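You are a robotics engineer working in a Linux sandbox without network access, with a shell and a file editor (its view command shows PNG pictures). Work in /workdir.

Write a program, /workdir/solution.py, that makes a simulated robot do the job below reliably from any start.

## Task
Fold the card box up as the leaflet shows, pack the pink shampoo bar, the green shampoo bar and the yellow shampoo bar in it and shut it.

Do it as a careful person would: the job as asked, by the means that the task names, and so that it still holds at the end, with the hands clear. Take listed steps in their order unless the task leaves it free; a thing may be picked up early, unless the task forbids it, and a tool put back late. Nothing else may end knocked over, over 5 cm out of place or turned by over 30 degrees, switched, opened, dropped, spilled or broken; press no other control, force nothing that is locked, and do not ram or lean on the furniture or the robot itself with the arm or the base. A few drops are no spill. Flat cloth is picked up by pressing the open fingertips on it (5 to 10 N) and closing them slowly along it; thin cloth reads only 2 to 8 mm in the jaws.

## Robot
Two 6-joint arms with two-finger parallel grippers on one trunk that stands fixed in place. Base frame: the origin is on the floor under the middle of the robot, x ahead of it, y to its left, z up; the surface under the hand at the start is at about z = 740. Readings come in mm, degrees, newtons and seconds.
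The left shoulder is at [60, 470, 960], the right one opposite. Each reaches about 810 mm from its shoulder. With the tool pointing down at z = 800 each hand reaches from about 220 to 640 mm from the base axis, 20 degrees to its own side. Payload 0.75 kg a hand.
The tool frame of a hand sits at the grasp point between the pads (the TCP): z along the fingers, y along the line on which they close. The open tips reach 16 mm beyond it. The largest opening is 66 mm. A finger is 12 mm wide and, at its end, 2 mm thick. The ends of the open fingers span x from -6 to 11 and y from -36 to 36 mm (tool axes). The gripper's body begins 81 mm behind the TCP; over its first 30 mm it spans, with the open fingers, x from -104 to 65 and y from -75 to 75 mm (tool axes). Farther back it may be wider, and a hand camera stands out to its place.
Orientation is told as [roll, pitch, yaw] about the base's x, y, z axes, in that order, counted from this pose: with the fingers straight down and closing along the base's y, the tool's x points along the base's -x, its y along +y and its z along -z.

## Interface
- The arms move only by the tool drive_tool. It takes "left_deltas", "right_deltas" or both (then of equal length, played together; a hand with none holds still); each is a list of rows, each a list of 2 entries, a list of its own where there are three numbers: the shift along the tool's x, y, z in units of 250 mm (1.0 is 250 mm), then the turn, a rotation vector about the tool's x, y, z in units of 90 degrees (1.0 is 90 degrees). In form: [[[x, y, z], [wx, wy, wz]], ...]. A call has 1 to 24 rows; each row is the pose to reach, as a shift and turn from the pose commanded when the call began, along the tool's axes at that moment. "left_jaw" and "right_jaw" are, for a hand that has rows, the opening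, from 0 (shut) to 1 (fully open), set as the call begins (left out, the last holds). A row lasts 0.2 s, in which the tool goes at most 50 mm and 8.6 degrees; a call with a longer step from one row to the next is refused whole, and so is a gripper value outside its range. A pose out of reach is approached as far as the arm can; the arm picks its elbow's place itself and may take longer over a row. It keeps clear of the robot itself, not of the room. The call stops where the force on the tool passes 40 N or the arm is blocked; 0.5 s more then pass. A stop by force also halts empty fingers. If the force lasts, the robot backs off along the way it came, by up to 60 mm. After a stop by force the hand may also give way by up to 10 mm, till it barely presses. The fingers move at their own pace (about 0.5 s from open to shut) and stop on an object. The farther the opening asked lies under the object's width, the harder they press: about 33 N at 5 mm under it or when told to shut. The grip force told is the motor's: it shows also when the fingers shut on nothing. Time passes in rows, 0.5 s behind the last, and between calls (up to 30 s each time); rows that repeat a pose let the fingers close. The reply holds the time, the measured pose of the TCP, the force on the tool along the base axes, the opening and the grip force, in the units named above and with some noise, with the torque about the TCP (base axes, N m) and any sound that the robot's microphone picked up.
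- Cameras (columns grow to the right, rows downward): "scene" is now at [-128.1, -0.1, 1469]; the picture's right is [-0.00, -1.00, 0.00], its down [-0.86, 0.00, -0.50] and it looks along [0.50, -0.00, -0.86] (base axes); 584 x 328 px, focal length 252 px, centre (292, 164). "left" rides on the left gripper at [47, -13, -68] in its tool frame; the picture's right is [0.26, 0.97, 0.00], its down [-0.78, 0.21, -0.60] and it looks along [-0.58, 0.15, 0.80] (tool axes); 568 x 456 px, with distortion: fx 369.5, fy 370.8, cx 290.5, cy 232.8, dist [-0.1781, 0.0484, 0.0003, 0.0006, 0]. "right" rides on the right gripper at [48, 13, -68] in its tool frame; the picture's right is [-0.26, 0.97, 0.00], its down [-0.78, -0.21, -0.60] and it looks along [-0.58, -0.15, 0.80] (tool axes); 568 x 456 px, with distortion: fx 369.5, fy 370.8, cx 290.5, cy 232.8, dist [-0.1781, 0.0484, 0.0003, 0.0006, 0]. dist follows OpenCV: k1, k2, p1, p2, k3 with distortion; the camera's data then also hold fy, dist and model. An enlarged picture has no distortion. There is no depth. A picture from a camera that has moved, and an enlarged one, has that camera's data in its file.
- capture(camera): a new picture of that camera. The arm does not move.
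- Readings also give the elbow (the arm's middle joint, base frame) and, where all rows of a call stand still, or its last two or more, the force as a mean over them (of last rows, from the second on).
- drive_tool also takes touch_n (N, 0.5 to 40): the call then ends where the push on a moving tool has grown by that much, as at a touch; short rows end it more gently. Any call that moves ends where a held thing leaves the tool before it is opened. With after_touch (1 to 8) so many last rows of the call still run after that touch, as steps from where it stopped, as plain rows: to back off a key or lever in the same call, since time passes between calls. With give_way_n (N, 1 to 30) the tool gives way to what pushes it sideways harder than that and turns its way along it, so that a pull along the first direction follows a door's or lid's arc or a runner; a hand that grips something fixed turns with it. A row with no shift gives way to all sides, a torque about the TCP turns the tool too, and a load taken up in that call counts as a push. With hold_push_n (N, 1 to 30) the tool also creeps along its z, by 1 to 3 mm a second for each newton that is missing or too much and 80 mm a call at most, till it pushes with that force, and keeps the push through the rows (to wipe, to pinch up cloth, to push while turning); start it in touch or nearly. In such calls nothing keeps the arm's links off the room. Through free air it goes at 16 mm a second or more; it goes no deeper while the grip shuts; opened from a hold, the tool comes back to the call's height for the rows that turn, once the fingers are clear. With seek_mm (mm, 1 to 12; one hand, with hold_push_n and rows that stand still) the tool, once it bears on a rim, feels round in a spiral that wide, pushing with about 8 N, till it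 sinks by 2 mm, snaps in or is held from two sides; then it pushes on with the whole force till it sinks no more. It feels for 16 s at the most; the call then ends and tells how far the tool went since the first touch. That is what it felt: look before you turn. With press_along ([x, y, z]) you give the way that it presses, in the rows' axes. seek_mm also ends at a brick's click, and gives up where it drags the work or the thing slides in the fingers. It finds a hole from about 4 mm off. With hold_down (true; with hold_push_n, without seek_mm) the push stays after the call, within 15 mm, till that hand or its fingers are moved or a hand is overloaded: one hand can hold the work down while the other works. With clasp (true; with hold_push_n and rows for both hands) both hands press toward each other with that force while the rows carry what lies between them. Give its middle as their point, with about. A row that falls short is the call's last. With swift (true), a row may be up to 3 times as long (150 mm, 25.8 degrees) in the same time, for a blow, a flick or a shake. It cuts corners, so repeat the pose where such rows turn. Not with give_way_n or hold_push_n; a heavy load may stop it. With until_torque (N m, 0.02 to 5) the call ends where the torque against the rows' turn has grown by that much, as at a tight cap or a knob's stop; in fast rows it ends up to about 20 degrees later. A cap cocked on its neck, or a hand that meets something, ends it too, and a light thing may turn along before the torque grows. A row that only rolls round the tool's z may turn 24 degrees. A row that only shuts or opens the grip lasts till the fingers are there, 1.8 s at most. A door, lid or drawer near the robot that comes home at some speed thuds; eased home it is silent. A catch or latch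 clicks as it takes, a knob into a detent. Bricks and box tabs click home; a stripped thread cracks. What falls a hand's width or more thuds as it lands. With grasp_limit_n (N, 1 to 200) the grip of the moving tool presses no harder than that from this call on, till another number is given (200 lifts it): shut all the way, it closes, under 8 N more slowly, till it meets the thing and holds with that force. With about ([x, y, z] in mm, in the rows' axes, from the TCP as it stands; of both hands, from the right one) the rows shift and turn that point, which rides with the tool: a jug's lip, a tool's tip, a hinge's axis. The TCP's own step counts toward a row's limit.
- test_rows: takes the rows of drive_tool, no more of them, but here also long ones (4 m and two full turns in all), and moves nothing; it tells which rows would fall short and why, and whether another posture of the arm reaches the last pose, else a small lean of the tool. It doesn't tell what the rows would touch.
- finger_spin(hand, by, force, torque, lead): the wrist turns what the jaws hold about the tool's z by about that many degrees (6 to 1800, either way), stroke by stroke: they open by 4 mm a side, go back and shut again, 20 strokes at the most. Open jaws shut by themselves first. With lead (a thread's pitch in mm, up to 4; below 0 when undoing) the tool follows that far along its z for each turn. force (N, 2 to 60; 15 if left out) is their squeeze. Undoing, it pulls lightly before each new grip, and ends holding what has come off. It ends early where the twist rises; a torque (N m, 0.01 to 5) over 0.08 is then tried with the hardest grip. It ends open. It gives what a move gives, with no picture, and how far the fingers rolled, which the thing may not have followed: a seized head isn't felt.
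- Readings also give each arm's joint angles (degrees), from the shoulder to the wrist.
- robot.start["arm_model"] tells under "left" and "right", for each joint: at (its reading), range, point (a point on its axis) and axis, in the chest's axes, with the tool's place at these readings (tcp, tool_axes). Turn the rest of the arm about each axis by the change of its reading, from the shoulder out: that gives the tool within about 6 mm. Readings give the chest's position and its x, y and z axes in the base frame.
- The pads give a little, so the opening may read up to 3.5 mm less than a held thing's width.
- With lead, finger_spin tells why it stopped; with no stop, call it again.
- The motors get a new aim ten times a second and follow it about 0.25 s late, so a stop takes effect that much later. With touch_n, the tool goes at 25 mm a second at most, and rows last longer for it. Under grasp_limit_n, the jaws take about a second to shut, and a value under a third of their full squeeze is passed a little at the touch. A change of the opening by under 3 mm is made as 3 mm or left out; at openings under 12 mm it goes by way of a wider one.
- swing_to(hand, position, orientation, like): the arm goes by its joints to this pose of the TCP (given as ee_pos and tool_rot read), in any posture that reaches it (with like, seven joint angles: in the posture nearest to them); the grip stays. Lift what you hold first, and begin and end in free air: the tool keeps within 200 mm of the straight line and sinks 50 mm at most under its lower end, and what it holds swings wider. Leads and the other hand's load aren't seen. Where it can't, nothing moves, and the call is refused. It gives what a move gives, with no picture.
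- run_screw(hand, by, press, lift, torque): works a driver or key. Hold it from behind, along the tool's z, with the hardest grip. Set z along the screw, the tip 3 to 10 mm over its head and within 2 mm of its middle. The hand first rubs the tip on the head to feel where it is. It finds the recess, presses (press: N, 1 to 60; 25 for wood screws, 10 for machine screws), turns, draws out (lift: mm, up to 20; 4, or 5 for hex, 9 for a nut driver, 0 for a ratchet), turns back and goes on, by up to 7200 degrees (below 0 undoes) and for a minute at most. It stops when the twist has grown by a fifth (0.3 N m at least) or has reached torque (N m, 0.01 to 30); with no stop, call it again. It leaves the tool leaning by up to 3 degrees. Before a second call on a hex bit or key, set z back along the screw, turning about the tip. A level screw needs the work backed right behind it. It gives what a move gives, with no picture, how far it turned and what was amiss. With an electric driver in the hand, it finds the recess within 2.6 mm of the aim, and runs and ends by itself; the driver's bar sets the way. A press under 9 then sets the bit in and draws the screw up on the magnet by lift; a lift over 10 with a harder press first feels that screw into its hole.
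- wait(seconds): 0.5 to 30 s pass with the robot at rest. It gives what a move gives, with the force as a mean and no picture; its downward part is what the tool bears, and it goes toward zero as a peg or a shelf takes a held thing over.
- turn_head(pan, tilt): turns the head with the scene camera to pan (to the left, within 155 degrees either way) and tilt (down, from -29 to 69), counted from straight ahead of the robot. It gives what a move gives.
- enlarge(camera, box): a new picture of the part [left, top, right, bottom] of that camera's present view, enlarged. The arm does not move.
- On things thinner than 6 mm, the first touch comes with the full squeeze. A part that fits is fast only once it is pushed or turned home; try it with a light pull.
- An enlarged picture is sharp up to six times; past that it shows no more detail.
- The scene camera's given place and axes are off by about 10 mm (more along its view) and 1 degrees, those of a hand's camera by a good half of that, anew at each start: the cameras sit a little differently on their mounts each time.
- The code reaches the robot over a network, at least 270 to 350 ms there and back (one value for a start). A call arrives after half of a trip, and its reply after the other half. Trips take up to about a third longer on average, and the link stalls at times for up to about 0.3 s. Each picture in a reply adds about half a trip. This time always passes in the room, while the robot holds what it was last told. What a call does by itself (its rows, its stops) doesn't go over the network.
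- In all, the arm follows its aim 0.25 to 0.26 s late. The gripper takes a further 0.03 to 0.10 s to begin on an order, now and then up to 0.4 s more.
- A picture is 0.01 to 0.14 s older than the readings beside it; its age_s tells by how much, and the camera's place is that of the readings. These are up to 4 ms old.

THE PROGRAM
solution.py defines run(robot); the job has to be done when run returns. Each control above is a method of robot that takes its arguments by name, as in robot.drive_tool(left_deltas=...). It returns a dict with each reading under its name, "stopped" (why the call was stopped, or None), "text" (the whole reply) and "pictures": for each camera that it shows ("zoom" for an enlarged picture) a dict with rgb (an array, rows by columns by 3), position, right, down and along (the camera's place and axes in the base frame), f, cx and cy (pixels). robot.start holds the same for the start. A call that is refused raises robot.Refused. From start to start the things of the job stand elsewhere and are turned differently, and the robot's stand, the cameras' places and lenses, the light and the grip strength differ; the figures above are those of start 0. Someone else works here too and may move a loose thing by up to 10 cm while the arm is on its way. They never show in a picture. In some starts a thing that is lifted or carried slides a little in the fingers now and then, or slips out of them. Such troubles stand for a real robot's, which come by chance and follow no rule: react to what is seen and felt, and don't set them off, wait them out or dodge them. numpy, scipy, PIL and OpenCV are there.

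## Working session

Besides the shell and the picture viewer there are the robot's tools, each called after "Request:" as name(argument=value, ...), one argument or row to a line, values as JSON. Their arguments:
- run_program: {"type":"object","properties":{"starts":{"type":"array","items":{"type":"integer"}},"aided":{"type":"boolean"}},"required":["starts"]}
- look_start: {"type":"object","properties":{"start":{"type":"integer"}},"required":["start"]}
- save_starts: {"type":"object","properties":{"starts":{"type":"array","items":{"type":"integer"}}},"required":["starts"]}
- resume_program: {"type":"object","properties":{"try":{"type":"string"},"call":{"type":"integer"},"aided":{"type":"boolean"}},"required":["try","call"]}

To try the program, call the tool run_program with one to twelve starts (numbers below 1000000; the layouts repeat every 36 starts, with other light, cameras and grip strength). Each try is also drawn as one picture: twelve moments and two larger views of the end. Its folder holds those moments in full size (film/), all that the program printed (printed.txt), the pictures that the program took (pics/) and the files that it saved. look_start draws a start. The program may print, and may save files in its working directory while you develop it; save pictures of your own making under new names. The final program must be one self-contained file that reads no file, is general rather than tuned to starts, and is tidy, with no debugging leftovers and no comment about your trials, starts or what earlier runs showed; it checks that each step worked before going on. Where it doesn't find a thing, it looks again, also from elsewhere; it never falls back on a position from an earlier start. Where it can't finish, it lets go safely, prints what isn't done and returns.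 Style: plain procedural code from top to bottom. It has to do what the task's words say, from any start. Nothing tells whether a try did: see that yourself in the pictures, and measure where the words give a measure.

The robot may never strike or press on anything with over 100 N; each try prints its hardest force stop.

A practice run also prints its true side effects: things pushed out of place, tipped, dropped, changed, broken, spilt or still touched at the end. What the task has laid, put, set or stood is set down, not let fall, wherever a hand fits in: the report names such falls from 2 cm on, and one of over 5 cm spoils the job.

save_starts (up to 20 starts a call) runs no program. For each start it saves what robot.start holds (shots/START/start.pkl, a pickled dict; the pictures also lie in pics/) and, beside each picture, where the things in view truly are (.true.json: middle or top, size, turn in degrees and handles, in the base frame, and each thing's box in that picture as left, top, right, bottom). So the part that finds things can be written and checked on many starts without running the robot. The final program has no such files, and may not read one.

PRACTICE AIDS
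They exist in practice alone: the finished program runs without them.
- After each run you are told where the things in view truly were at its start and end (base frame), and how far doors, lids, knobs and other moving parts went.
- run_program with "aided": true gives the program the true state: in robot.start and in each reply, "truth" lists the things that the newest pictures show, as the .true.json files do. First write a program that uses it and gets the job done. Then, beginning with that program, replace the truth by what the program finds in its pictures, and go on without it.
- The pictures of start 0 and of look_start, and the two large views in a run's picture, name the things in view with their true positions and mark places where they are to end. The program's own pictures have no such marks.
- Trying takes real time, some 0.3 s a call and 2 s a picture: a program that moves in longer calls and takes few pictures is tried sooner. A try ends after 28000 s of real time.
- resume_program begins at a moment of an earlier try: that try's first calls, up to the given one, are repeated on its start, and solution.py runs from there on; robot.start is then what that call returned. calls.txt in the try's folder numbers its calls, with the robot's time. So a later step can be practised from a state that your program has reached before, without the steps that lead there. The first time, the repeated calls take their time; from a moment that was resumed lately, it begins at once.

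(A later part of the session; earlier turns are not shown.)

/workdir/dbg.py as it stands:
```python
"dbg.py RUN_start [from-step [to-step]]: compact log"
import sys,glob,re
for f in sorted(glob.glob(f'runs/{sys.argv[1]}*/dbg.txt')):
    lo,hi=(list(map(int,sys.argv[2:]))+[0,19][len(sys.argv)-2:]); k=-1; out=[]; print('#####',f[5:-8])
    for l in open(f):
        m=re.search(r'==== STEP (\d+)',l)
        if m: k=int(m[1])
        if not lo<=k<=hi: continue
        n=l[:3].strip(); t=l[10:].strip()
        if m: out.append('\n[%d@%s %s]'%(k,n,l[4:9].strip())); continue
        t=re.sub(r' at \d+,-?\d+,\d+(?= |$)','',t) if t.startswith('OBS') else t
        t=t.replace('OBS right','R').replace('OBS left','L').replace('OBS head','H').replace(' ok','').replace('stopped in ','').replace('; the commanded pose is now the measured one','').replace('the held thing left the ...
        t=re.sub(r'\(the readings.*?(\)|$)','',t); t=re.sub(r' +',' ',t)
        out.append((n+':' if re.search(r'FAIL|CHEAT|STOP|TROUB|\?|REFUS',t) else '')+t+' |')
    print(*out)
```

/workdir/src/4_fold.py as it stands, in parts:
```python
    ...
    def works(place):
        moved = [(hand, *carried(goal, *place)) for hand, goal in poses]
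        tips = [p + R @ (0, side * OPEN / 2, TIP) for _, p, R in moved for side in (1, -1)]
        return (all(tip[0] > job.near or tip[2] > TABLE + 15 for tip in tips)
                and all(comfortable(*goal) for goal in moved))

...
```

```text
truly, at the end (base frame, mm): card box middle [330.0, -52.0, 741.0], turned -177.0 degrees; shampoo bar middle [379.0, -50.0, 754.0], turned 93.0 degrees; card box inside top [330.0, -53.0, 743.0], turned -177.0 degrees; shampoo bar middle [329.0, -51.0, 754.0], turned 93.0 degrees; shampoo bar middle [278.0, -53.0, 754.0], turned -179.0 degrees; drying board middle [496.0, 211.0, 744.0], turned 114.0 degrees; card box back wall middle [334.0, -124.0, 764.0], turned to 87.4 degrees (shut 90.0, open 0.0); card box right back ear middle [263.0, -124.0, 764.0], turned to 89.4 degrees (shut 90.0, open 0.0)
truly, parts that move: card box right side turns from 90 (shut) to 0 (open) degrees: 0 at the start, 0 to 150.5 on the way, 89.8 at the end; card box front wall turns from 90 (shut) to 0 (open) degrees: -0 at the start, -2.1 to 90.7 on the way, 89.4 at the end; card box back wall turns from 90 (shut) to 0 (open) degrees: -0 at the start, -0.6 to 90.6 on the way, 87.4 at the end; card box wall top turns from 90 (shut) to 0 (open) degrees: -0 at the start, -0.2 to 121 on the way, 95.1 at the end; card box right front ear turns from 90 (shut) to 0 (open) degrees: -0 at the start, -37.2 to 155.6 on the way, 89.6 at the end; card box inner wall turns from 90 (shut) to 0 (open) degrees: -0 at the start, -1.6 to 108.8 on the way, 84 at the end; card box left side turns from 90 (shut) to 0 (open) degrees: 0 at the start, 0 to 149.6 on the way, 89.8 at the end; card box left front ear turns from 90 (shut) to 0 (open) degrees: -0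 at the start, -32.9 to 156.5 on the way, 89.6 at the end
The box is folded, packed and shut.

start 161: the program ran to its end; ended at 2026 s after 895 calls; force stops 0; side effects: none; picture: runs/093_start161/film.png
truly, at the start (base frame, mm): card box middle [323.0, -82.0, 741.0], turned 10.0 degrees; shampoo bar middle [601.0, 309.0, 759.0], turned 120.0 degrees; card box inside top [323.0, -80.0, 743.0], turned 10.0 degrees; shampoo bar middle [519.0, 272.0, 759.0], turned 106.0 degrees; shampoo bar middle [437.0, 235.0, 759.0], turned 117.0 degrees; drying board middle [519.0, 272.0, 744.0], turned 114.0 degrees; card box lid flap middle [276.0, 182.0, 741.0], turned to 0.0 degrees (shut 90.0, open 0.0); card box right lid wing middle [398.0, 121.0, 741.0], turned to 0.0 degrees (shut 90.0, open 0.0); card box back wall middle [307.0, 11.0, 741.0], turned to -0.0 degrees (shut 90.0, open 0.0); card box lid middle [291.0, 99.0, 741.0], turned to 0.0 degrees (shut 90.0, open 0.0); card box left side middle [206.0, -102.0, 741.0], turned to 0.0 degrees (shut 90.0, open 0.0); card box front wall middle [339.0, -174.0, 741.0], turned to -0.0 degrees (shut 90.0, open 0.0); card box left front ear middle [223.0, -198.0, 741.0], turned to -0.0 degrees (shut 90.0, open 0.0); card box wall top middle [344.0, -200.0, 741.0], turned to -0.0 degrees (shut 90.0, open 0.0); card box right side middle [440.0, -61.0, 741.0], turned to 0.0 degrees (shut 90.0, open 0.0); card box right back ear middle [424.0, 31.0, 741.0], turned to 0.0 degrees (shut 90.0, open 0.0)
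truly, at the end (base frame, mm): card box middle [327.0, -54.0, 741.0], turned 179.0 degrees; shampoo bar middle [378.0, -55.0, 754.0], turned 88.0 degrees; card box inside top [327.0, -56.0, 743.0], turned 179.0 degrees; shampoo bar middle [328.0, -53.0, 754.0], turned 88.0 degrees; shampoo bar middle [275.0, -50.0, 754.0], turned 179.0 degrees; drying board middle [519.0, 272.0, 744.0], turned 114.0 degrees; card box back wall middle [326.0, -127.0, 764.0], turned to 87.4 degrees (shut 90.0, open 0.0); card box right back ear middle [255.0, -121.0, 764.0], turned to 89.9 degrees (shut 90.0, open 0.0)
truly, parts that move: card box lid flap turns from 90 (shut) to 0 (open) degrees: 0 at the start, -0.1 to 126 on the way, 84.9 at the end; card box right lid wing turns from 90 (shut) to 0 (open) degrees: 0 at the start, 0 to 157 on the way, 91.9 at the end; card box back wall turns from 90 (shut) to 0 (open) degrees: -0 at the start, -1 to 90.6 on the way, 87.4 at the end; card box lid turns from 90 (shut) to 0 (open) degrees: 0 at the start, -0.9 to 94.7 on the way, 94.7 at the end; card box left side turns from 90 (shut) to 0 (open) degrees: 0 at the start, 0 to 143.3 on the way, 89.7 at the end; card box front wall turns from 90 (shut) to 0 (open) degrees: -0 at the start, -1 to 90.9 on the way, 89.3 at the end; card box left front ear turns from 90 (shut) to 0 (open) degrees: -0 at the start, -14.9 to 155.7 on the way, 89.5 at the end; card box wall top turns from 90 (shut) to 0 (open) degrees: -0 at the start, -0.2 to 119.8 on the way, 90.6 at the end
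The box is folded, packed and shut.

start 174: the program ran to its end; ended at 1673 s after 751 calls; force stops 1, the hardest at 40 N; side effects: bar pink on the floor; bar green on the floor; bar yellow on the floor; picture: runs/093_start174/film.png
truly, at the start (base frame, mm): card box middle [292.0, -107.0, 741.0], turned 145.0 degrees; shampoo bar middle [596.0, 208.0, 759.0], turned 124.0 degrees; card box inside top [291.0, -109.0, 743.0], turned 145.0 degrees; shampoo bar middle [516.0, 165.0, 759.0], turned 110.0 degrees; shampoo bar middle [437.0, 122.0, 759.0], turned 121.0 degrees; card box left side middle [389.0, -176.0, 741.0], turned to 0.0 degrees (shut 90.0, open 0.0); card box front wall middle [346.0, -30.0, 741.0], turned to -0.0 degrees (shut 90.0, open 0.0); card box back wall middle [238.0, -184.0, 741.0], turned to -0.0 degrees (shut 90.0, open 0.0); card box left front ear middle [445.0, -97.0, 741.0], turned to -0.0 degrees (shut 90.0, open 0.0); card box wall top middle [361.0, -9.0, 741.0], turned to -0.0 degrees (shut 90.0, open 0.0); card box left back ear middle [335.0, -252.0, 741.0], turned to 0.0 degrees (shut 90.0, open 0.0); card box inner wall middle [376.0, 12.0, 741.0], turned to -0.0 degrees (shut 90.0, open 0.0); card box right side middle [195.0, -39.0, 741.0], turned to 0.0 degrees (shut 90.0, open 0.0); card box right front ear middle [251.0, 40.0, 741.0], turned to -0.0 degrees (shut 90.0, open 0.0); card box lid middle [186.0, -257.0, 741.0], turned to -0.0 degrees (shut 90.0, open 0.0); card box left lid wing middle [274.0, -322.0, 741.0], turned to 0.0 degrees (shut 90.0, open 0.0)
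truly, at the end (base frame, mm): card box middle [267.0, 495.0, 84.0], turned -153.0 degrees; shampoo bar middle [312.0, 581.0, 11.0], turned 113.0 degrees; shampoo bar middle [142.0, 576.0, 11.0], turned -35.0 degrees; shampoo bar middle [116.0, 511.0, 11.0], turned -136.0 degrees; box leaflet middle [623.0, -273.0, 873.0], turned -88.0 degrees
truly, parts that move: card box left side turns from 90 (shut) to 0 (open) degrees: 0 at the start, 0 to 148.8 on the way, 89.3 at the end; card box front wall turns from 90 (shut) to 0 (open) degrees: -0 at the start, -4.1 to 90.7 on the way, 47.4 at the end; card box back wall turns from 90 (shut) to 0 (open) degrees: -0 at the start, -0.7 to 91 on the way, 66.5 at the end; card box left front ear turns from 90 (shut) to 0 (open) degrees: -0 at the start, -28.5 to 157.2 on the way, 86.9 at the end; card box wall top turns from 90 (shut) to 0 (open) degrees: -0 at the start, -0.2 to 118 on the way, 66.7 at the end; card box left back ear turns from 90 (shut) to 0 (open) degrees: 0 at the start, -29.1 to 160.4 on the way, 89.3 at the end; card box inner wall turns from 90 (shut) to 0 (open) degrees: -0 at the start, -2.8 to 108.7 on the way, 53.5 at the end; card box right side turns from 90 (shut) to 0 (open) degrees: 0 at the start, 0 to 151.8 on the way, 89.7 at the end
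Trying to fold the near wing: the right hand was stopped: stopped in row 1 (right hand): the force on the tool passed its limit at 40 N (the readings are from after the stop); the commanded pose is now the measured one.
Trying to shut the lid: the lid does not stay shut.
gave up (dev)

start 177: the program ran to its end; ended at 2217 s after 995 calls; force stops 0; side effects: none; picture: runs/093_start177/film.png
truly, at the start (base frame, mm): card box middle [424.0, -173.0, 741.0], turned 158.0 degrees; shampoo bar middle [638.0, 146.0, 759.0], turned 102.0 degrees; card box inside top [424.0, -175.0, 743.0], turned 158.0 degrees; shampoo bar middle [548.0, 136.0, 759.0], turned 88.0 degrees; shampoo bar middle [459.0, 127.0, 759.0], turned 99.0 degrees; card box back wall middle [389.0, -261.0, 741.0], turned to -0.0 degrees (shut 90.0, open 0.0); card box right back ear middle [279.0, -216.0, 741.0], turned to 0.0 degrees (shut 90.0, open 0.0); card box right side middle [313.0, -129.0, 741.0], turned to 0.0 degrees (shut 90.0, open 0.0); card box lid middle [356.0, -344.0, 741.0], turned to -0.0 degrees (shut 90.0, open 0.0); card box front wall middle [459.0, -86.0, 741.0], turned to -0.0 degrees (shut 90.0, open 0.0); card box right lid wing middle [254.0, -306.0, 741.0], turned to 0.0 degrees (shut 90.0, open 0.0); card box right front ear middle [349.0, -39.0, 741.0], turned to -0.0 degrees (shut 90.0, open 0.0); card box left back ear middle [500.0, -304.0, 741.0], turned to 0.0 degrees (shut 90.0, open 0.0); card box left side middle [535.0, -217.0, 741.0], turned to 0.0 degrees (shut 90.0, open 0.0); card box wall top middle [469.0, -62.0, 741.0], turned to -0.0 degrees (shut 90.0, open 0.0); card box inner wall middle [478.0, -38.0, 741.0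], turned to 0.0 degrees (shut 90.0, open 0.0)
truly, at the end (base frame, mm): card box middle [325.0, -52.0, 741.0], turned -177.0 degrees; shampoo bar middle [376.0, -50.0, 754.0], turned 93.0 degrees; card box inside top [325.0, -53.0, 743.0], turned -177.0 degrees; shampoo bar middle [324.0, -53.0, 754.0], turned 93.0 degrees; shampoo bar middle [272.0, -53.0, 754.0], turned -177.0 degrees; card box back wall middle [329.0, -124.0, 764.0], turned to 87.4 degrees (shut 90.0, open 0.0); card box right back ear middle [258.0, -124.0, 764.0], turned to 89.4 degrees (shut 90.0, open 0.0)
truly, parts that move: card box back wall turns from 90 (shut) to 0 (open) degrees: -0 at the start, -0.6 to 90.6 on the way, 87.4 at the end; card box right back ear turns from 90 (shut) to 0 (open) degrees: 0 at the start, -27.8 to 161.7 on the way, 89.4 at the end; card box right side turns from 90 (shut) to 0 (open) degrees: 0 at the start, 0 to 147.8 on the way, 89.8 at the end; card box lid turns from 90 (shut) to 0 (open) degrees: -0 at the start, -1 to 95.4 on the way, 95.4 at the end; card box front wall turns from 90 (shut) to 0 (open) degrees: -0 at the start, -2 to 90.7 on the way, 89.4 at the end; card box right lid wing turns from 90 (shut) to 0 (open) degrees: 0 at the start, 0 to 160.6 on the way, 94.3 at the end; card box right front ear turns from 90 (shut) to 0 (open) degrees: -0 at the start, -27.8 to 155.5 on the way, 89.6 at the end; card box left back ear turns from 90 (shut) to 0 (open) degrees: 0 at the start, -28.5 to 160.6 on the way, 89.4 at the end
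Trying to raise the other side: the panel stays at 86 degrees.
The box is folded, packed and shut.

start 178: the program ran to its end; ended at 1747 s after 787 calls; force stops 1, the hardest at 40 N; side effects: none; picture: runs/093_start178/film.png
truly, at the start (base frame, mm): card box middle [406.0, -108.0, 741.0], turned -159.0 degrees; shampoo bar middle [525.0, 228.0, 759.0], turned 118.0 degrees; card box inside top [407.0, -110.0, 743.0], turned -159.0 degrees; shampoo bar middle [441.0, 194.0, 759.0], turned 104.0 degrees; shampoo bar middle [358.0, 161.0, 759.0], turned 115.0 degrees; card box front wall middle [372.0, -21.0, 741.0], turned to -0.0 degrees (shut 90.0, open 0.0); card box right front ear middle [260.0, -62.0, 741.0], turned to -0.0 degrees (shut 90.0, open 0.0); card box wall top middle [363.0, 3.0, 741.0], turned to -0.0 degrees (shut 90.0, open 0.0); card box right side middle [295.0, -152.0, 741.0], turned to 0.0 degrees (shut 90.0, open 0.0); card box inner wall middle [353.0, 27.0, 741.0], turned to 0.0 degrees (shut 90.0, open 0.0); card box back wall middle [441.0, -196.0, 741.0], turned to -0.0 degrees (shut 90.0, open 0.0); card box right back ear middle [330.0, -239.0, 741.0], turned to 0.0 degrees (shut 90.0, open 0.0); card box left front ear middle [482.0, 25.0, 741.0], turned to -0.0 degrees (shut 90.0, open 0.0); card box left side middle [517.0, -65.0, 741.0], turned to 0.0 degrees (shut 90.0, open 0.0); drying board middle [441.0, 194.0, 744.0], turned 112.0 degrees; card box left back ear middle [551.0, -152.0, 741.0], turned to 0.0 degrees (shut 90.0, open 0.0)
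truly, at the end (base frame, mm): card box middle [328.0, -50.0, 741.0], turned -178.0 degrees; shampoo bar middle [375.0, -50.0, 754.0], turned 91.0 degrees; card box inside top [328.0, -52.0, 743.0], turned -178.0 degrees; shampoo bar middle [324.0, -50.0, 754.0], turned 91.0 degrees; shampoo bar middle [274.0, -53.0, 754.0], turned -178.0 degrees; drying board middle [442.0, 194.0, 744.0], turned 112.0 degrees; card box back wall middle [330.0, -123.0, 764.0], turned to 87.4 degrees (shut 90.0, open 0.0); card box right back ear middle [259.0, -121.0, 764.0], turned to 89.4 degrees (shut 90.0, open 0.0)
truly, parts that move: card box front wall turns from 90 (shut) to 0 (open) degrees: -0 at the start, -1.5 to 90.9 on the way, 89.4 at the end; card box right front ear turns from 90 (shut) to 0 (open) degrees: -0 at the start, -33.7 to 155.9 on the way, 89.6 at the end; card box wall top turns from 90 (shut) to 0 (open) degrees: -0 at the start, -0.2 to 116.2 on the way, 92.8 at the end; card box right side turns from 90 (shut) to 0 (open) degrees: 0 at the start, 0 to 149.7 on the way, 89 at the end; card box inner wall turns from 90 (shut) to 0 (open) degrees: 0 at the start, -1.4 to 109 on the way, 86.3 at the end; card box back wall turns from 90 (shut) to 0 (open) degrees: -0 at the start, -0.7 to 91.2 on the way, 87.4 at the end; card box right back ear turns from 90 (shut) to 0 (open) degrees: 0 at the start, -34.2 to 159.9 on the way, 89.4 at the end; card box left front ear turns from 90 (shut) to 0 (open) degrees: -0 at the start, -27.8 to 156.3 on the way, 89.6 at the end
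Trying to raise the other side: the right hand was stopped: stopped in row 1 (right hand): the force on the tool passed its limit at 40 N (the readings are from after the stop); the commanded pose is now the measured one.
The box is folded, packed and shut.

start 149: the program ran to its end; ended at 1519 s after 649 calls; force stops 0; side effects: none; picture: runs/093_start149/film.png
truly, at the start (base frame, mm): card box middle [345.0, -258.0, 741.0], turned -147.0 degrees; shampoo bar middle [344.0, 89.0, 759.0], turned -62.0 degrees; card box inside top [346.0, -259.0, 743.0], turned -147.0 degrees; shampoo bar middle [428.0, 122.0, 759.0], turned -76.0 degrees; shampoo bar middle [511.0, 156.0, 759.0], turned -65.0 degrees; drying board middle [428.0, 122.0, 744.0], turned -68.0 degrees; card box left front ear middle [393.0, -112.0, 741.0], turned to -0.0 degrees (shut 90.0, open 0.0); card box front wall middle [294.0, -179.0, 741.0], turned to -0.0 degrees (shut 90.0, open 0.0); card box wall top middle [280.0, -157.0, 741.0], turned to -0.0 degrees (shut 90.0, open 0.0); card box inner wall middle [266.0, -136.0, 741.0], turned to 0.0 degrees (shut 90.0, open 0.0); card box left side middle [445.0, -193.0, 741.0], turned to 0.0 degrees (shut 90.0, open 0.0); card box right side middle [245.0, -323.0, 741.0], turned to 0.0 degrees (shut 90.0, open 0.0); card box back wall middle [396.0, -337.0, 741.0], turned to -0.0 degrees (shut 90.0, open 0.0); card box left back ear middle [496.0, -272.0, 741.0], turned to 0.0 degrees (shut 90.0, open 0.0); card box right back ear middle [296.0, -401.0, 741.0], turned to 0.0 degrees (shut 90.0, open 0.0); card box lid middle [444.0, -412.0, 741.0], turned to 0.0 degrees (shut 90.0, open 0.0)
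truly, at the end (base frame, mm): card box middle [340.0, -63.0, 741.0], turned -180.0 degrees; shampoo bar middle [290.0, -61.0, 754.0], turned 0.0 degrees; card box inside top [340.0, -65.0, 743.0], turned -180.0 degrees; shampoo bar middle [344.0, -59.0, 754.0], turned 0.0 degrees; shampoo bar middle [395.0, -60.0, 754.0], turned -90.0 degrees; card box back wall middle [340.0, -136.0, 764.0], turned to 87.4 degrees (shut 90.0, open 0.0); card box right back ear middle [269.0, -131.0, 764.0], turned to 90.4 degrees (shut 90.0, open 0.0); card box left back ear middle [411.0, -131.0, 764.0], turned to 90.5 degrees (shut 90.0, open 0.0)
truly, parts that move: card box left front ear turns from 90 (shut) to 0 (open) degrees: -0 at the start, -21.7 to 156.1 on the way, 89.6 at the end; card box front wall turns from 90 (shut) to 0 (open) degrees: -0 at the start, -1.5 to 90.6 on the way, 89.3 at the end; card box wall top turns from 90 (shut) to 0 (open) degrees: -0 at the start, -0.1 to 118.7 on the way, 89.4 at the end; card box inner wall turns from 90 (shut) to 0 (open) degrees: 0 at the start, -1.3 to 110.5 on the way, 89.7 at the end; card box left side turns from 90 (shut) to 0 (open) degrees: 0 at the start, 0 to 145.9 on the way, 89.7 at the end; card box right side turns from 90 (shut) to 0 (open) degrees: 0 at the start, 0 to 149.5 on the way, 89.3 at the end; card box back wall turns from 90 (shut) to 0 (open) degrees: -0 at the start, -0.6 to 91.1 on the way, 87.4 at the end; card box left back ear turns from 90 (shut) to 0 (open) degrees: 0 at the start, -22.1 to 161.8 on the way, 90.5 at the end
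The box is folded, packed and shut.

start 159: the program ran to its end; ended at 1685 s after 760 calls; force stops 1, the hardest at 40 N; side effects: none; picture: runs/093_start159/film.png
truly, at the start (base frame, mm): card box middle [452.0, -86.0, 741.0], turned -150.0 degrees; shampoo bar middle [377.0, 173.0, 759.0], turned -80.0 degrees; card box inside top [453.0, -88.0, 743.0], turned -150.0 degrees; shampoo bar middle [467.0, 179.0, 759.0], turned -94.0 degrees; shampoo bar middle [556.0, 186.0, 759.0], turned -83.0 degrees; drying board middle [467.0, 179.0, 744.0], turned -86.0 degrees; card box inner wall middle [380.0, 41.0, 741.0], turned to 0.0 degrees (shut 90.0, open 0.0); card box wall top middle [393.0, 18.0, 741.0], turned to -0.0 degrees (shut 90.0, open 0.0); card box left front ear middle [508.0, 57.0, 741.0], turned to -0.0 degrees (shut 90.0, open 0.0); card box front wall middle [405.0, -4.0, 741.0], turned to -0.0 degrees (shut 90.0, open 0.0); card box right front ear middle [301.0, -61.0, 741.0], turned to -0.0 degrees (shut 90.0, open 0.0); card box right side middle [348.0, -145.0, 741.0], turned to 0.0 degrees (shut 90.0, open 0.0); card box left side middle [556.0, -27.0, 741.0], turned to 0.0 degrees (shut 90.0, open 0.0); card box right back ear middle [395.0, -226.0, 741.0], turned to 0.0 degrees (shut 90.0, open 0.0); card box back wall middle [498.0, -168.0, 741.0], turned to -0.0 degrees (shut 90.0, open 0.0); card box right lid wing middle [449.0, -302.0, 741.0], turned to 0.0 degrees (shut 90.0, open 0.0)
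truly, at the end (base frame, mm): card box middle [354.0, -58.0, 741.0], turned 180.0 degrees; shampoo bar middle [304.0, -54.0, 754.0], turned 0.0 degrees; card box inside top [354.0, -60.0, 743.0], turned 180.0 degrees; shampoo bar middle [358.0, -53.0, 754.0], turned -89.0 degrees; shampoo bar middle [409.0, -56.0, 754.0], turned -90.0 degrees; drying board middle [467.0, 179.0, 744.0], turned -86.0 degrees; card box back wall middle [354.0, -131.0, 764.0], turned to 87.4 degrees (shut 90.0, open 0.0); card box right back ear middle [283.0, -126.0, 764.0], turned to 90.3 degrees (shut 90.0, open 0.0)
truly, parts that move: card box inner wall turns from 90 (shut) to 0 (open) degrees: 0 at the start, -1.9 to 108.8 on the way, 88.5 at the end; card box wall top turns from 90 (shut) to 0 (open) degrees: -0 at the start, -0.2 to 119.8 on the way, 90.6 at the end; card box left front ear turns from 90 (shut) to 0 (open) degrees: -0 at the start, -24.3 to 155.7 on the way, 89.6 at the end; card box front wall turns from 90 (shut) to 0 (open) degrees: -0 at the start, -1.8 to 90.8 on the way, 89.4 at the end; card box right front ear turns from 90 (shut) to 0 (open) degrees: -0 at the start, -27.8 to 156 on the way, 89.6 at the end; card box right side turns from 90 (shut) to 0 (open) degrees: 0 at the start, 0 to 147.7 on the way, 89.1 at the end; card box left side turns from 90 (shut) to 0 (open) degrees: 0 at the start, 0 to 145.2 on the way, 89.8 at the end; card box right back ear turns from 90 (shut) to 0 (open) degrees: 0 at the start, -27.8 to 160.6 on the way, 90.3 at the end
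Trying to raise the other side: the right hand was stopped: stopped in row 2 (right hand): the force on the tool passed its limit at 40 N (the readings are from after the stop); the commanded pose is now the measured one.
The box is folded, packed and shut.

start 163: the program ran to its end; ended at 1724 s after 773 calls; force stops 0; side effects: none; picture: runs/093_start163/film.png
truly, at the start (base frame, mm): card box middle [419.0, -299.0, 741.0], turned 178.0 degrees; shampoo bar middle [418.0, -16.0, 759.0], turned 20.0 degrees; card box inside top [419.0, -301.0, 743.0], turned 178.0 degrees; shampoo bar middle [395.0, 71.0, 759.0], turned 6.0 degrees; shampoo bar middle [373.0, 159.0, 759.0], turned 17.0 degrees; card box front wall middle [423.0, -205.0, 741.0], turned to -0.0 degrees (shut 90.0, open 0.0); card box back wall middle [416.0, -393.0, 741.0], turned to -0.0 degrees (shut 90.0, open 0.0); card box left side middle [538.0, -303.0, 741.0], turned to 0.0 degrees (shut 90.0, open 0.0); card box wall top middle [424.0, -179.0, 741.0], turned to -0.0 degrees (shut 90.0, open 0.0); card box right side middle [300.0, -294.0, 741.0], turned to 0.0 degrees (shut 90.0, open 0.0); card box inner wall middle [425.0, -153.0, 741.0], turned to 0.0 degrees (shut 90.0, open 0.0); card box left front ear middle [542.0, -206.0, 741.0], turned to -0.0 degrees (shut 90.0, open 0.0); card box left back ear middle [535.0, -397.0, 741.0], turned to 0.0 degrees (shut 90.0, open 0.0); card box right front ear middle [304.0, -198.0, 741.0], turned to -0.0 degrees (shut 90.0, open 0.0); card box right back ear middle [297.0, -388.0, 741.0], turned to 0.0 degrees (shut 90.0, open 0.0); card box lid middle [413.0, -482.0, 741.0], turned to 0.0 degrees (shut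 90.0, open 0.0)
truly, at the end (base frame, mm): card box middle [345.0, -175.0, 741.0], turned -179.0 degrees; shampoo bar middle [292.0, -173.0, 754.0], turned 91.0 degrees; card box inside top [345.0, -177.0, 743.0], turned -179.0 degrees; shampoo bar middle [346.0, -172.0, 754.0], turned 91.0 degrees; shampoo bar middle [396.0, -174.0, 754.0], turned 90.0 degrees; card box back wall middle [346.0, -248.0, 764.0], turned to 87.4 degrees (shut 90.0, open 0.0); card box right back ear middle [274.0, -245.0, 764.0], turned to 89.5 degrees (shut 90.0, open 0.0); card box left back ear middle [417.0, -243.0, 764.0], turned to 89.4 degrees (shut 90.0, open 0.0); card box lid middle [345.0, -183.0, 783.0], turned to 95.3 degrees (shut 90.0, open 0.0); card box right lid wing middle [254.0, -182.0, 766.0], turned to 94.1 degrees (shut 90.0, open 0.0); card box right side middle [248.0, -177.0, 764.0], turned to 89.7 degrees (shut 90.0, open 0.0); card box left lid wing middle [435.0, -179.0, 766.0], turned to 94.9 degrees (shut 90.0, open 0.0); card box left side middle [441.0, -174.0, 764.0], turned to 89.7 degrees (shut 90.0, open 0.0); card box wall top middle [344.0, -107.0, 786.0], turned to 91.3 degrees (shut 90.0, open 0.0); card box lid flap middle [344.0, -115.0, 762.0], turned to 84.3 degrees (shut 90.0, open 0.0); card box inner wall middle [344.0, -111.0, 764.0], turned to 87.8 degrees (shut 90.0, open 0.0)
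truly, parts that move: card box front wall turns from 90 (shut) to 0 (open) degrees: -0 at the start, -1.4 to 90.8 on the way, 89.4 at the end; card box back wall turns from 90 (shut) to 0 (open) degrees: -0 at the start, -0.8 to 90.9 on the way, 87.4 at the end; card box left side turns from 90 (shut) to 0 (open) degrees: 0 at the start, 0 to 149.2 on the way, 89.7 at the end; card box wall top turns from 90 (shut) to 0 (open) degrees: -0 at the start, -0.2 to 115.9 on the way, 91.3 at the end; card box right side turns from 90 (shut) to 0 (open) degrees: 0 at the start, 0 to 147.6 on the way, 89.7 at the end; card box inner wall turns from 90 (shut) to 0 (open) degrees: 0 at the start, -1.4 to 109.8 on the way, 87.8 at the end; card box left front ear turns from 90 (shut) to 0 (open) degrees: -0 at the start, -30.8 to 156.4 on the way, 89.6 at the end; card box left back ear turns from 90 (shut) to 0 (open) degrees: 0 at the start, -31.3 to 161.4 on the way, 89.4 at the end
The box is folded, packed and shut.

start 170: the program ran to its end; ended at 1869 s after 846 calls; force stops 1, the hardest at 40 N; side effects: none; picture: runs/093_start170/film.png
truly, at the start (base frame, mm): card box middle [374.0, -177.0, 741.0], turned -20.0 degrees; shampoo bar middle [335.0, 283.0, 759.0], turned -87.0 degrees; card box inside top [374.0, -175.0, 743.0], turned -20.0 degrees; shampoo bar middle [425.0, 279.0, 759.0], turned -101.0 degrees; shampoo bar middle [515.0, 275.0, 759.0], turned -90.0 degrees; card box left back ear middle [294.0, -48.0, 741.0], turned to 0.0 degrees (shut 90.0, open 0.0); card box left side middle [262.0, -136.0, 741.0], turned to 0.0 degrees (shut 90.0, open 0.0); drying board middle [425.0, 279.0, 744.0], turned -93.0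 degrees; card box left lid wing middle [334.0, 35.0, 741.0], turned to 0.0 degrees (shut 90.0, open 0.0); card box back wall middle [406.0, -88.0, 741.0], turned to -0.0 degrees (shut 90.0, open 0.0); card box left front ear middle [229.0, -228.0, 741.0], turned to -0.0 degrees (shut 90.0, open 0.0); card box lid middle [436.0, -4.0, 741.0], turned to 0.0 degrees (shut 90.0, open 0.0); card box lid flap middle [464.0, 76.0, 741.0], turned to 0.0 degrees (shut 90.0, open 0.0); card box front wall middle [342.0, -265.0, 741.0], turned to -0.0 degrees (shut 90.0, open 0.0); card box wall top middle [333.0, -290.0, 741.0], turned to -0.0 degrees (shut 90.0, open 0.0); card box inner wall middle [325.0, -314.0, 741.0], turned to 0.0 degrees (shut 90.0, open 0.0)
truly, at the end (base frame, mm): card box middle [328.0, -59.0, 741.0], turned 180.0 degrees; shampoo bar middle [279.0, -55.0, 754.0], turned -90.0 degrees; card box inside top [328.0, -61.0, 743.0], turned 180.0 degrees; shampoo bar middle [331.0, -54.0, 754.0], turned -90.0 degrees; shampoo bar middle [384.0, -57.0, 754.0], turned -90.0 degrees; drying board middle [425.0, 279.0, 744.0], turned -93.0 degrees; card box back wall middle [328.0, -132.0, 764.0], turned to 87.4 degrees (shut 90.0, open 0.0); card box right back ear middle [257.0, -127.0, 764.0], turned to 89.4 degrees (shut 90.0, open 0.0); card box left back ear middle [399.0, -128.0, 764.0], turned to 89.4 degrees (shut 90.0, open 0.0)
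truly, parts that move: card box left back ear turns from 90 (shut) to 0 (open) degrees: 0 at the start, -25.5 to 161.4 on the way, 89.4 at the end; card box left side turns from 90 (shut) to 0 (open) degrees: 0 at the start, 0 to 147.1 on the way, 89.7 at the end; card box left lid wing turns from 90 (shut) to 0 (open) degrees: 0 at the start, 0 to 159.2 on the way, 93.3 at the end; card box back wall turns from 90 (shut) to 0 (open) degrees: -0 at the start, -0.7 to 91.1 on the way, 87.4 at the end; card box left front ear turns from 90 (shut) to 0 (open) degrees: -0 at the start, -25.1 to 155.2 on the way, 89.6 at the end; card box lid turns from 90 (shut) to 0 (open) degrees: 0 at the start, -0.9 to 95 on the way, 95 at the end; card box lid flap turns from 90 (shut) to 0 (open) degrees: 0 at the start, 0 to 121.3 on the way, 83.8 at the end; card box front wall turns from 90 (shut) to 0 (open) degrees: -0 at the start, -2.7 to 90.7 on the way, 89.4 at the end
Trying to shut the lid: the right hand was stopped: stopped in row 1 (right hand): the force on the tool passed its limit at 40 N (the readings are from after the stop); the commanded pose is now the measured one.
The box is folded, packed and shut.
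```

```bash
cd /workdir; export OMP_NUM_THREADS=1 OPENBLAS_NUM_THREADS=1
grep -E "TROUBLE|STOP" runs/093_*/dbg.txt | grep -v "held thing" | cut -c6-60,200-420; python3 dbg.py 093_start174 11 11 | cut -c1-600; python3 mv.py 093_start174 715 748 F T I B L P box | cut -c1-150
```

```text
093_start159/dbg.txt:195  449s    STOP stopped in row 2
093_start159/dbg.txt:195  449s TROUBLE the right hand wnded pose is now the measured one ['raise_other_side:1251', 'raise_side:1227', 'fold_up:1217', 'stroke:1184', 'go:287', 'drive:2034', 'drive:283']
093_start170/dbg.txt:808 1792s    STOP stopped in row 1
093_start170/dbg.txt:808 1792s TROUBLE the right hand wnded pose is now the measured one ['shut_lid:1922', 'go:287', 'drive:2034', 'drive:283']
093_start174/dbg.txt:466 1100s    STOP stopped in row 1
093_start174/dbg.txt:466 1100s TROUBLE the right hand wnded pose is now the measured one ['<lambda>:1977', 'fold_wing:1465', 'fold_up:1217', 'stroke:1189', 'go:287', 'drive:2034', 'drive:283']
093_start174/dbg.txt:745 1665s TROUBLE the lid does not
093_start174/dbg.txt:751 1669s TROUBLE the box is not s
093_start177/dbg.txt:365  812s TROUBLE the panel stays 
093_start178/dbg.txt:186  418s    STOP stopped in row 1
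093_start178/dbg.txt:186  418s TROUBLE the right hand wnded pose is now the measured one ['raise_other_side:1251', 'raise_side:1227', 'fold_up:1217', 'stroke:1189', 'go:287', 'drive:2034', 'drive:283']
##### 093_start174

[11@712 1595s] H -4 4 -0.4 | > pin_front 0 | L -5 7 -0.1 T 82/90 I 97/89 | SOUND heard: thud, thud, thud | BAR head pink | BAR head green | BAR head yellow | 745:TROUBLE the lid does not stay shut ['shut_lid:1938'] | > let_go | 
[11@747 1669s] BAR head pink | BAR head green | BAR head yellow | 749:H FAIL -56 559 -26.1 B 88/nan? L 94/nan? P 85/nan? | 750:H FAIL -56 559 -26.1 B 88/nan? L 94/nan? P 85/nan? | 751:H FAIL -56 559 -26.1 B 88/nan? L 94/nan? P 85/nan? | 751:TROUBLE the box is not seen as it should be ['shut_lid:1915', 'keep_in_reach:1531', 'look:927'] | END F 47 T 67 I 54 B 66 L 52 P 72 s+ 90 w+ 95 f+ 88 b+ 88 s- 89 w- 95 f- 87 b- 89 |
716 l pin_front:1488   tip    0  -66 112.8 err   0  -2 -0.4 w  9.1 f  0 F 89 T 90 I 89 B 38 L -1 P nan box 5 -7 0 t0
717 l pin_front:1489   tip    1  -67  57.0 err   1  -2 -1.2 w  9.1 f  0 F 89 T 90 I 89 B 38 L -1 P nan box 5 -7 0 t0
718 l pin_front:1490   tip   -1  -66  53.3 err  -1  -1  2.0 w  8.0 f  0 F 90 T 90 I 89 B 38 L -1 P nan box 5 -7 0 t0
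719 r bring_lid_o:1899 tip   -1  258 158.4 err  -1   1 -2.2 w 65.9 f  0 F 90 T 90 I 89 B nan L -1 P 62 box 5 -7 0 t0
720 r bring_lid_o:1901 tip    0  -12 139.4 err   0  -1 -0.7 w 65.8 f  0 F 91 T 90 I 89 B nan L 39 P 62 box 5 -6 0 t0
721 r bring_lid_o:1902 tip    2   15 113.0 err   2  -1 -2.0 w  0.0 f 26 F 90 T 91 I 88 B 90 L 42 P 62 box 5 -6 0 t0
722 r bring_lid_o:1907 tip   -0    2  86.5 err  -0   1  2.2 w  0.0 f 26 F 90 T 93 I 86 B 91 L 60 P 60 box 5 -6 0 t0
723 l shut_lid:1920    tip   -5  -67  51.3 err  -5  -3  1.1 w  8.3 f  0 F 91 T 94 I 85 B 91 L 60 P 100 box 1 -9 0 t0
724 r shut_lid:1922    tip   -4   -2  84.6 err  -4   1  6.5 w  0.0 f 25 F 91 T 94 I 85 B 91 L 61 P 100 box 1 -9 0 t0
725 r shut_lid:1922    tip   -4   -6  70.5 err  -4  -1  0.4 w  0.0 f 26 F 91 T 94 I 85 B 91 L 73 P 112 box 1 -9 0 t0
726 r shut_lid:1922    tip   -4   -6  67.2 err  -4   0  2.4 w  0.0 f 26 F 91 T 94 I 85 B 91 L 76 P 111 box 1 -9 0 t0
727 l shut_lid:1926    tip   -5  -67  50.7 err  -5  -3  0.5 w  6.7 f  0 F 91 T 94 I 85 B 91 L 76 P 110 box 1 -9 0 t0
728 r shut_lid:1927    tip   -4   -7  65.1 err  -4   1  6.1 w  0.0 f 26 F 91 T 94 I 85 B 91 L 77 P 109 box 1 -9 0 t0
729 l shut_lid:1926    tip   -5  -67  52.0 err  -5  -4  0.4 w  9.4 f  0 F 89 T 95 I 84 B 91 L 76 P 115 box 1 -9 0 t0
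730 r shut_lid:1927    tip   -4   -7  65.3 err  -4   1  7.8 w  0.0 f 26 F 89 T 95 I 84 B 91 L 77 P 114 box 1 -9 1 t0
731 l shut_lid:1926    tip   -6  -67  53.0 err  -6  -5 -0.2 w 11.8 f  0 F 89 T 95 I 84 B 91 L 76 P 119 box -0 -9 1 t0
732 r shut_lid:1927    tip   -5   -7  66.1 err  -5   1  8.3 w  0.0 f 26 F 89 T 95 I 84 B 91 L 76 P 119 box -0 -9 1 t0
733 l shut_lid:1926    tip   -7  -67  54.4 err  -7  -7 -0.7 w 16.0 f  0 F 89 T 95 I 84 B 90 L 76 P 123 box -1 -11 1 t0
734 r shut_lid:1927    tip   -6   -7  68.1 err  -6   1  8.8 w  0.0 f 26 F 89 T 95 I 84 B 89 L 76 P 124 box -1 -11 1 t0
735 l shut_lid:1928    tip   -5  -70  48.7 err  -5  -2  0.7 w  0.0 f 24 F 89 T 95 I 84 B 90 L 82 P 95 box 1 -7 1 t0
736 l unpin_front:1497 tip    1 -149  91.9 err   1  -1 -3.0 w  0.0 f 24 F 89 T 95 I 84 B 87 L 89 P 90 box 7 -105 0 t19
737 l shut_lid:1930    tip   -9 -139 202.7 err   3  -3 -6.6 w  0.0 f 24 F 47 T 67 I 54 B 66 L 52 P 72 box -20 -160 1 t78
738 l shut_lid:1930    tip   12 -534 276.4 err  -1  -1  2.3 w 65.9 f  0 F nan T nan I nan B nan L nan P nan box 34 -542 21 t128
739 r shut_lid:1932    tip    1   -7  39.8 err   1   1 -8.2 w  0.0 f 25 F nan T nan I nan B nan L nan P nan box 56 -559 26 t151
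740 r shut_lid:1934    tip    1   -7  48.4 err   0  -0 -1.5 w  0.0 f 26 F nan T nan I nan B nan L nan P nan box 56 -559 26 t151
741 r shut_lid:1934    tip    2   -6  76.9 err   1   1 -1.4 w  0.0 f 26 F nan T nan I nan B nan L nan P nan box 56 -559 26 t151
742 r shut_lid:1934    tip    2   -7 158.0 err  -0  -1  1.0 w  0.0 f 26 F nan T nan I nan B nan L nan P nan box 56 -559 26 t151
743 r shut_lid:1935    tip   28  406 274.5 err  -1  -1  0.5 w 65.7 f  0 F nan T nan I nan B nan L nan P nan box 56 -559 26 t151
```

```bash
cd /workdir; export OMP_NUM_THREADS=1 OPENBLAS_NUM_THREADS=1; grep -E "OBS (left|head)" runs/093_start174/dbg.txt | awk '{print $1,$4,$6,$7,$8}' | tail -22 | tr '\n' ';'; echo; cat t22.py; python3 t22.py 093 089 | cut -c1-250
```

```text
511 head -3 4 -0.6;532 head -3 4 -0.6;533 head -4 6 -0.5;543 head -3 4 -0.4;558 head -3 3 -0.3;578 head -3 4 -0.2;597 head -3 3 -0.3;598 head -4 3 -0.3;607 head -4 4 -0.5;610 left -5 6 -0.2;632 head -4 4 -0.5;636 head -4 4 -0.5;658 head -4 4 -0.4;661 head -5 4 -0.4;683 head -4 4 -0.3;686 head -4 4 -0.4;708 head -4 4 -0.4;713 head -4 4 -0.4;715 left -5 7 -0.1;749 head -56 559 -26.1;750 head -56 559 -26.1;751 head -56 559 -26.1;
"shut attempts in short"
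from vt import *
for r in sorted(sum((glob.glob(f'runs/{a}*/log.pkl') for a in sys.argv[1:]),[])):
    L=pickle.load(open(r,'rb')); out=None
    for e in L:
        if e['kind']=='step':
            if out: print(out)
            out=r[5:-8].replace('start','').ljust(7) if e['k']==11 else None; k=0
        if out and e['kind']=='move':
            p,R=forward(e['hand'],e['read']+e['offset'])[:2]; B=rot(UP*e['est'][1]); now=lambda n:e['now'].get(TN[n],np.nan); who=e['who'].split(':')[0]
            tips=sorted([(p+R@(0,s*e['w']/2,TIP)-e['est'][0])@B for s in(1,-1)],key=lambda t:t[2]); tv=((vec(*e['box']['centre'])-e['est'][0])@B)[1]
            if who=='pin_front': v0=tv; last='pin %.0f,%.0f'%(tips[0][1],tips[0][2])
            if who=='bring_lid_over': k+=1; last2=' L%.0f P%.0f'%(now('lid'),now('flap')); P0=now('flap') if k<3 else P0
            if who=='shut_lid' and k:
                if last: out+='P0 %.0f '%P0+last+last2; last=None
                if e['hand']=='left' and 0<e['w']<30: out+=' |l %.0f,%.0f w%.0f b%.0f L%.0f P%.0f'%(tips[0][1],tips[0][2],e['w'],tv-v0,now('lid'),now('flap'))
                elif e['hand']=='right' and tips[0][2]<85 and e['push'][2]<0: out+=' |r L%.0f P%.0f'%(now('lid'),now('flap'))
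089_18 P0 62 pin -67,49 L60 P61 |l -69,48 w8 b-4 L59 P99 |r L65 P105 |r L76 P110 |r L77 P110 |l -69,48 w6 b-3 L77 P109 |r L84 P106 |r L95 P84
089_19 P0 64 pin -69,48 L60 P63 |l -69,48 w8 b-2 L60 P96 |r L66 P103 |r L73 P107 |r L79 P108 |r L95 P84
089_2  P0 63 pin -68,49 L60 P62 |l -70,48 w8 b-2 L60 P98 |r L61 P98 |r L72 P110 |r L76 P110 |l -70,48 w7 b-2 L76 P109 |r L78 P108 |r L95 P85
089_20 P0 61 pin -69,49 L61 P59 |l -72,47 w9 b-1 L62 P92 |r L63 P90 |r L75 P99 |r L80 P97 |r L93 P88
089_22 P0 68 pin -68,51 L60 P66 |l -69,50 w8 b-2 L61 P102 |r L67 P108 |r L74 P112 |r L76 P110 |l -69,50 w6 b-2 L76 P110 |r L84 P106 |r L95 P85
089_25 P0 64 pin -68,49 L60 P64 |l -69,48 w9 b-2 L59 P98 |r L64 P103 |r L73 P109 |r L78 P109 |l -69,48 w8 b-2 L78 P109 |r L78 P108 |r L95 P84
089_28 P0 62 pin -69,48 L61 P61 |l -71,47 w9 b-4 L60 P97 |r L74 P107 |r L79 P108 |l -71,47 w8 b-3 L79 P107 |r L81 P106 |r L92 P88
089_29 P0 60 pin -69,49 L61 P58 |l -71,48 w8 b-1 L61 P95 |r L62 P93 |r L74 P104 |r L80 P104 |r L94 P86
089_32 P0 61 pin -70,49 L61 P59 |l -69,48 w7 b-1 L61 P95 |r L62 P95 |r L74 P106 |r L79 P107 |r L95 P84
089_33 P0 62 pin -68,50 L61 P58 |l -69,49 w8 b-2 L61 P98 |r L66 P104 |r L75 P109 |r L78 P109 |l -69,49 w7 b-2 L78 P108 |r L80 P107 |r L95 P85
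089_5  P0 62 pin -68,50 L61 P60 |l -70,48 w8 b-1 L61 P95 |r L66 P100 |r L75 P104 |r L81 P103 |r L95 P85
093_149P0 61 pin -70,49 L62 P59 |l -73,47 w8 b-0 L62 P91 |r L63 P90 |r L76 P99 |r L81 P96 |r L92 P88
093_151P0 61 pin -67,50 L58 P61 |l -69,46 w8 b-6 L57 P104 |r L62 P109 |r L70 P114 |r L71 P113 |l -69,46 w6 b-6 L71 P113 |r L73 P112 |l -70,46 w9 b-6 L73 P117 |r L73 P117 |l -72,47 w12 b-8 L72 P122 |r L72 P122 |l -74,47 w18 b-10 L72 P126 |r L73 P127 |
093_155P0 63 pin -68,50 L60 P61 |l -70,49 w8 b-3 L60 P100 |r L65 P105 |r L74 P111 |r L76 P110 |l -69,49 w6 b-3 L76 P110 |r L82 P107 |r L95 P84
093_156P0 62 pin -68,49 L61 P59 |l -70,48 w8 b-2 L61 P97 |r L75 P108 |r L78 P108 |l -69,48 w7 b-2 L78 P108 |r L81 P106 |r L92 P88
093_157P0 60 pin -68,51 L60 P59 |l -69,50 w8 b-3 L59 P99 |r L65 P105 |r L73 P111 |r L77 P110 |l -69,50 w6 b-3 L77 P110 |r L77 P109 |l -70,50 w9 b-3 L80 P114 |r L79 P113 |r L95 P84
093_159P0 63 pin -69,49 L61 P61 |l -70,48 w8 b-2 L60 P98 |r L74 P108 |r L80 P108 |l -70,48 w8 b-2 L80 P108 |r L80 P107 |r L94 P86
093_161P0 64 pin -69,49 L60 P63 |l -70,48 w8 b-2 L60 P97 |r L65 P103 |r L74 P109 |r L80 P108 |l -70,48 w7 b-2 L79 P108 |r L81 P106 |r L94 P85
093_163P0 61 pin -67,48 L59 P59 |l -70,47 w8 b-4 L59 P99 |r L61 P99 |r L71 P110 |r L76 P110 |l -70,47 w8 b-4 L76 P110 |r L77 P109 |r L95 P84
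093_170P0 61 pin -71,49 L62 P58 |l -73,46 w8 b-1 L62 P91 |r L63 P88
093_170P0 66 pin -68,49 L61 P62 |l -69,48 w7 b-1 L61 P98 |r L62 P95 |r L75 P108 |r L79 P108 |l -69,48 w7 b-1 L79 P107 |r L82 P105 |r L94 P85
093_174P0 62 pin -68,50 L60 P60 |l -70,49 w8 b-2 L60 P100 |r L61 P100 |r L73 P112 |r L76 P111 |l -70,49 w7 b-2 L76 P110 |r L77 P109 |l -71,49 w9 b-2 L76 P115 |r L77 P114 |l -71,49 w12 b-2 L76 P119 |r L76 P119 |l -73,49 w16 b-4 L76 P123 |r L76 P124 |r
093_174
093_177P0 64 pin -68,50 L60 P61 |l -69,49 w7 b-2 L60 P100 |r L65 P106 |r L73 P112 |r L76 P110 |l -69,49 w5 b-1 L76 P109 |r L84 P106 |r L95 P84
093_178P0 62 pin -68,49 L60 P60 |l -70,48 w7 b-4 L61 P100 |r L74 P110 |r L77 P109 |l -70,47 w6 b-3 L77 P109 |r L79 P107 |r L95 P85
```

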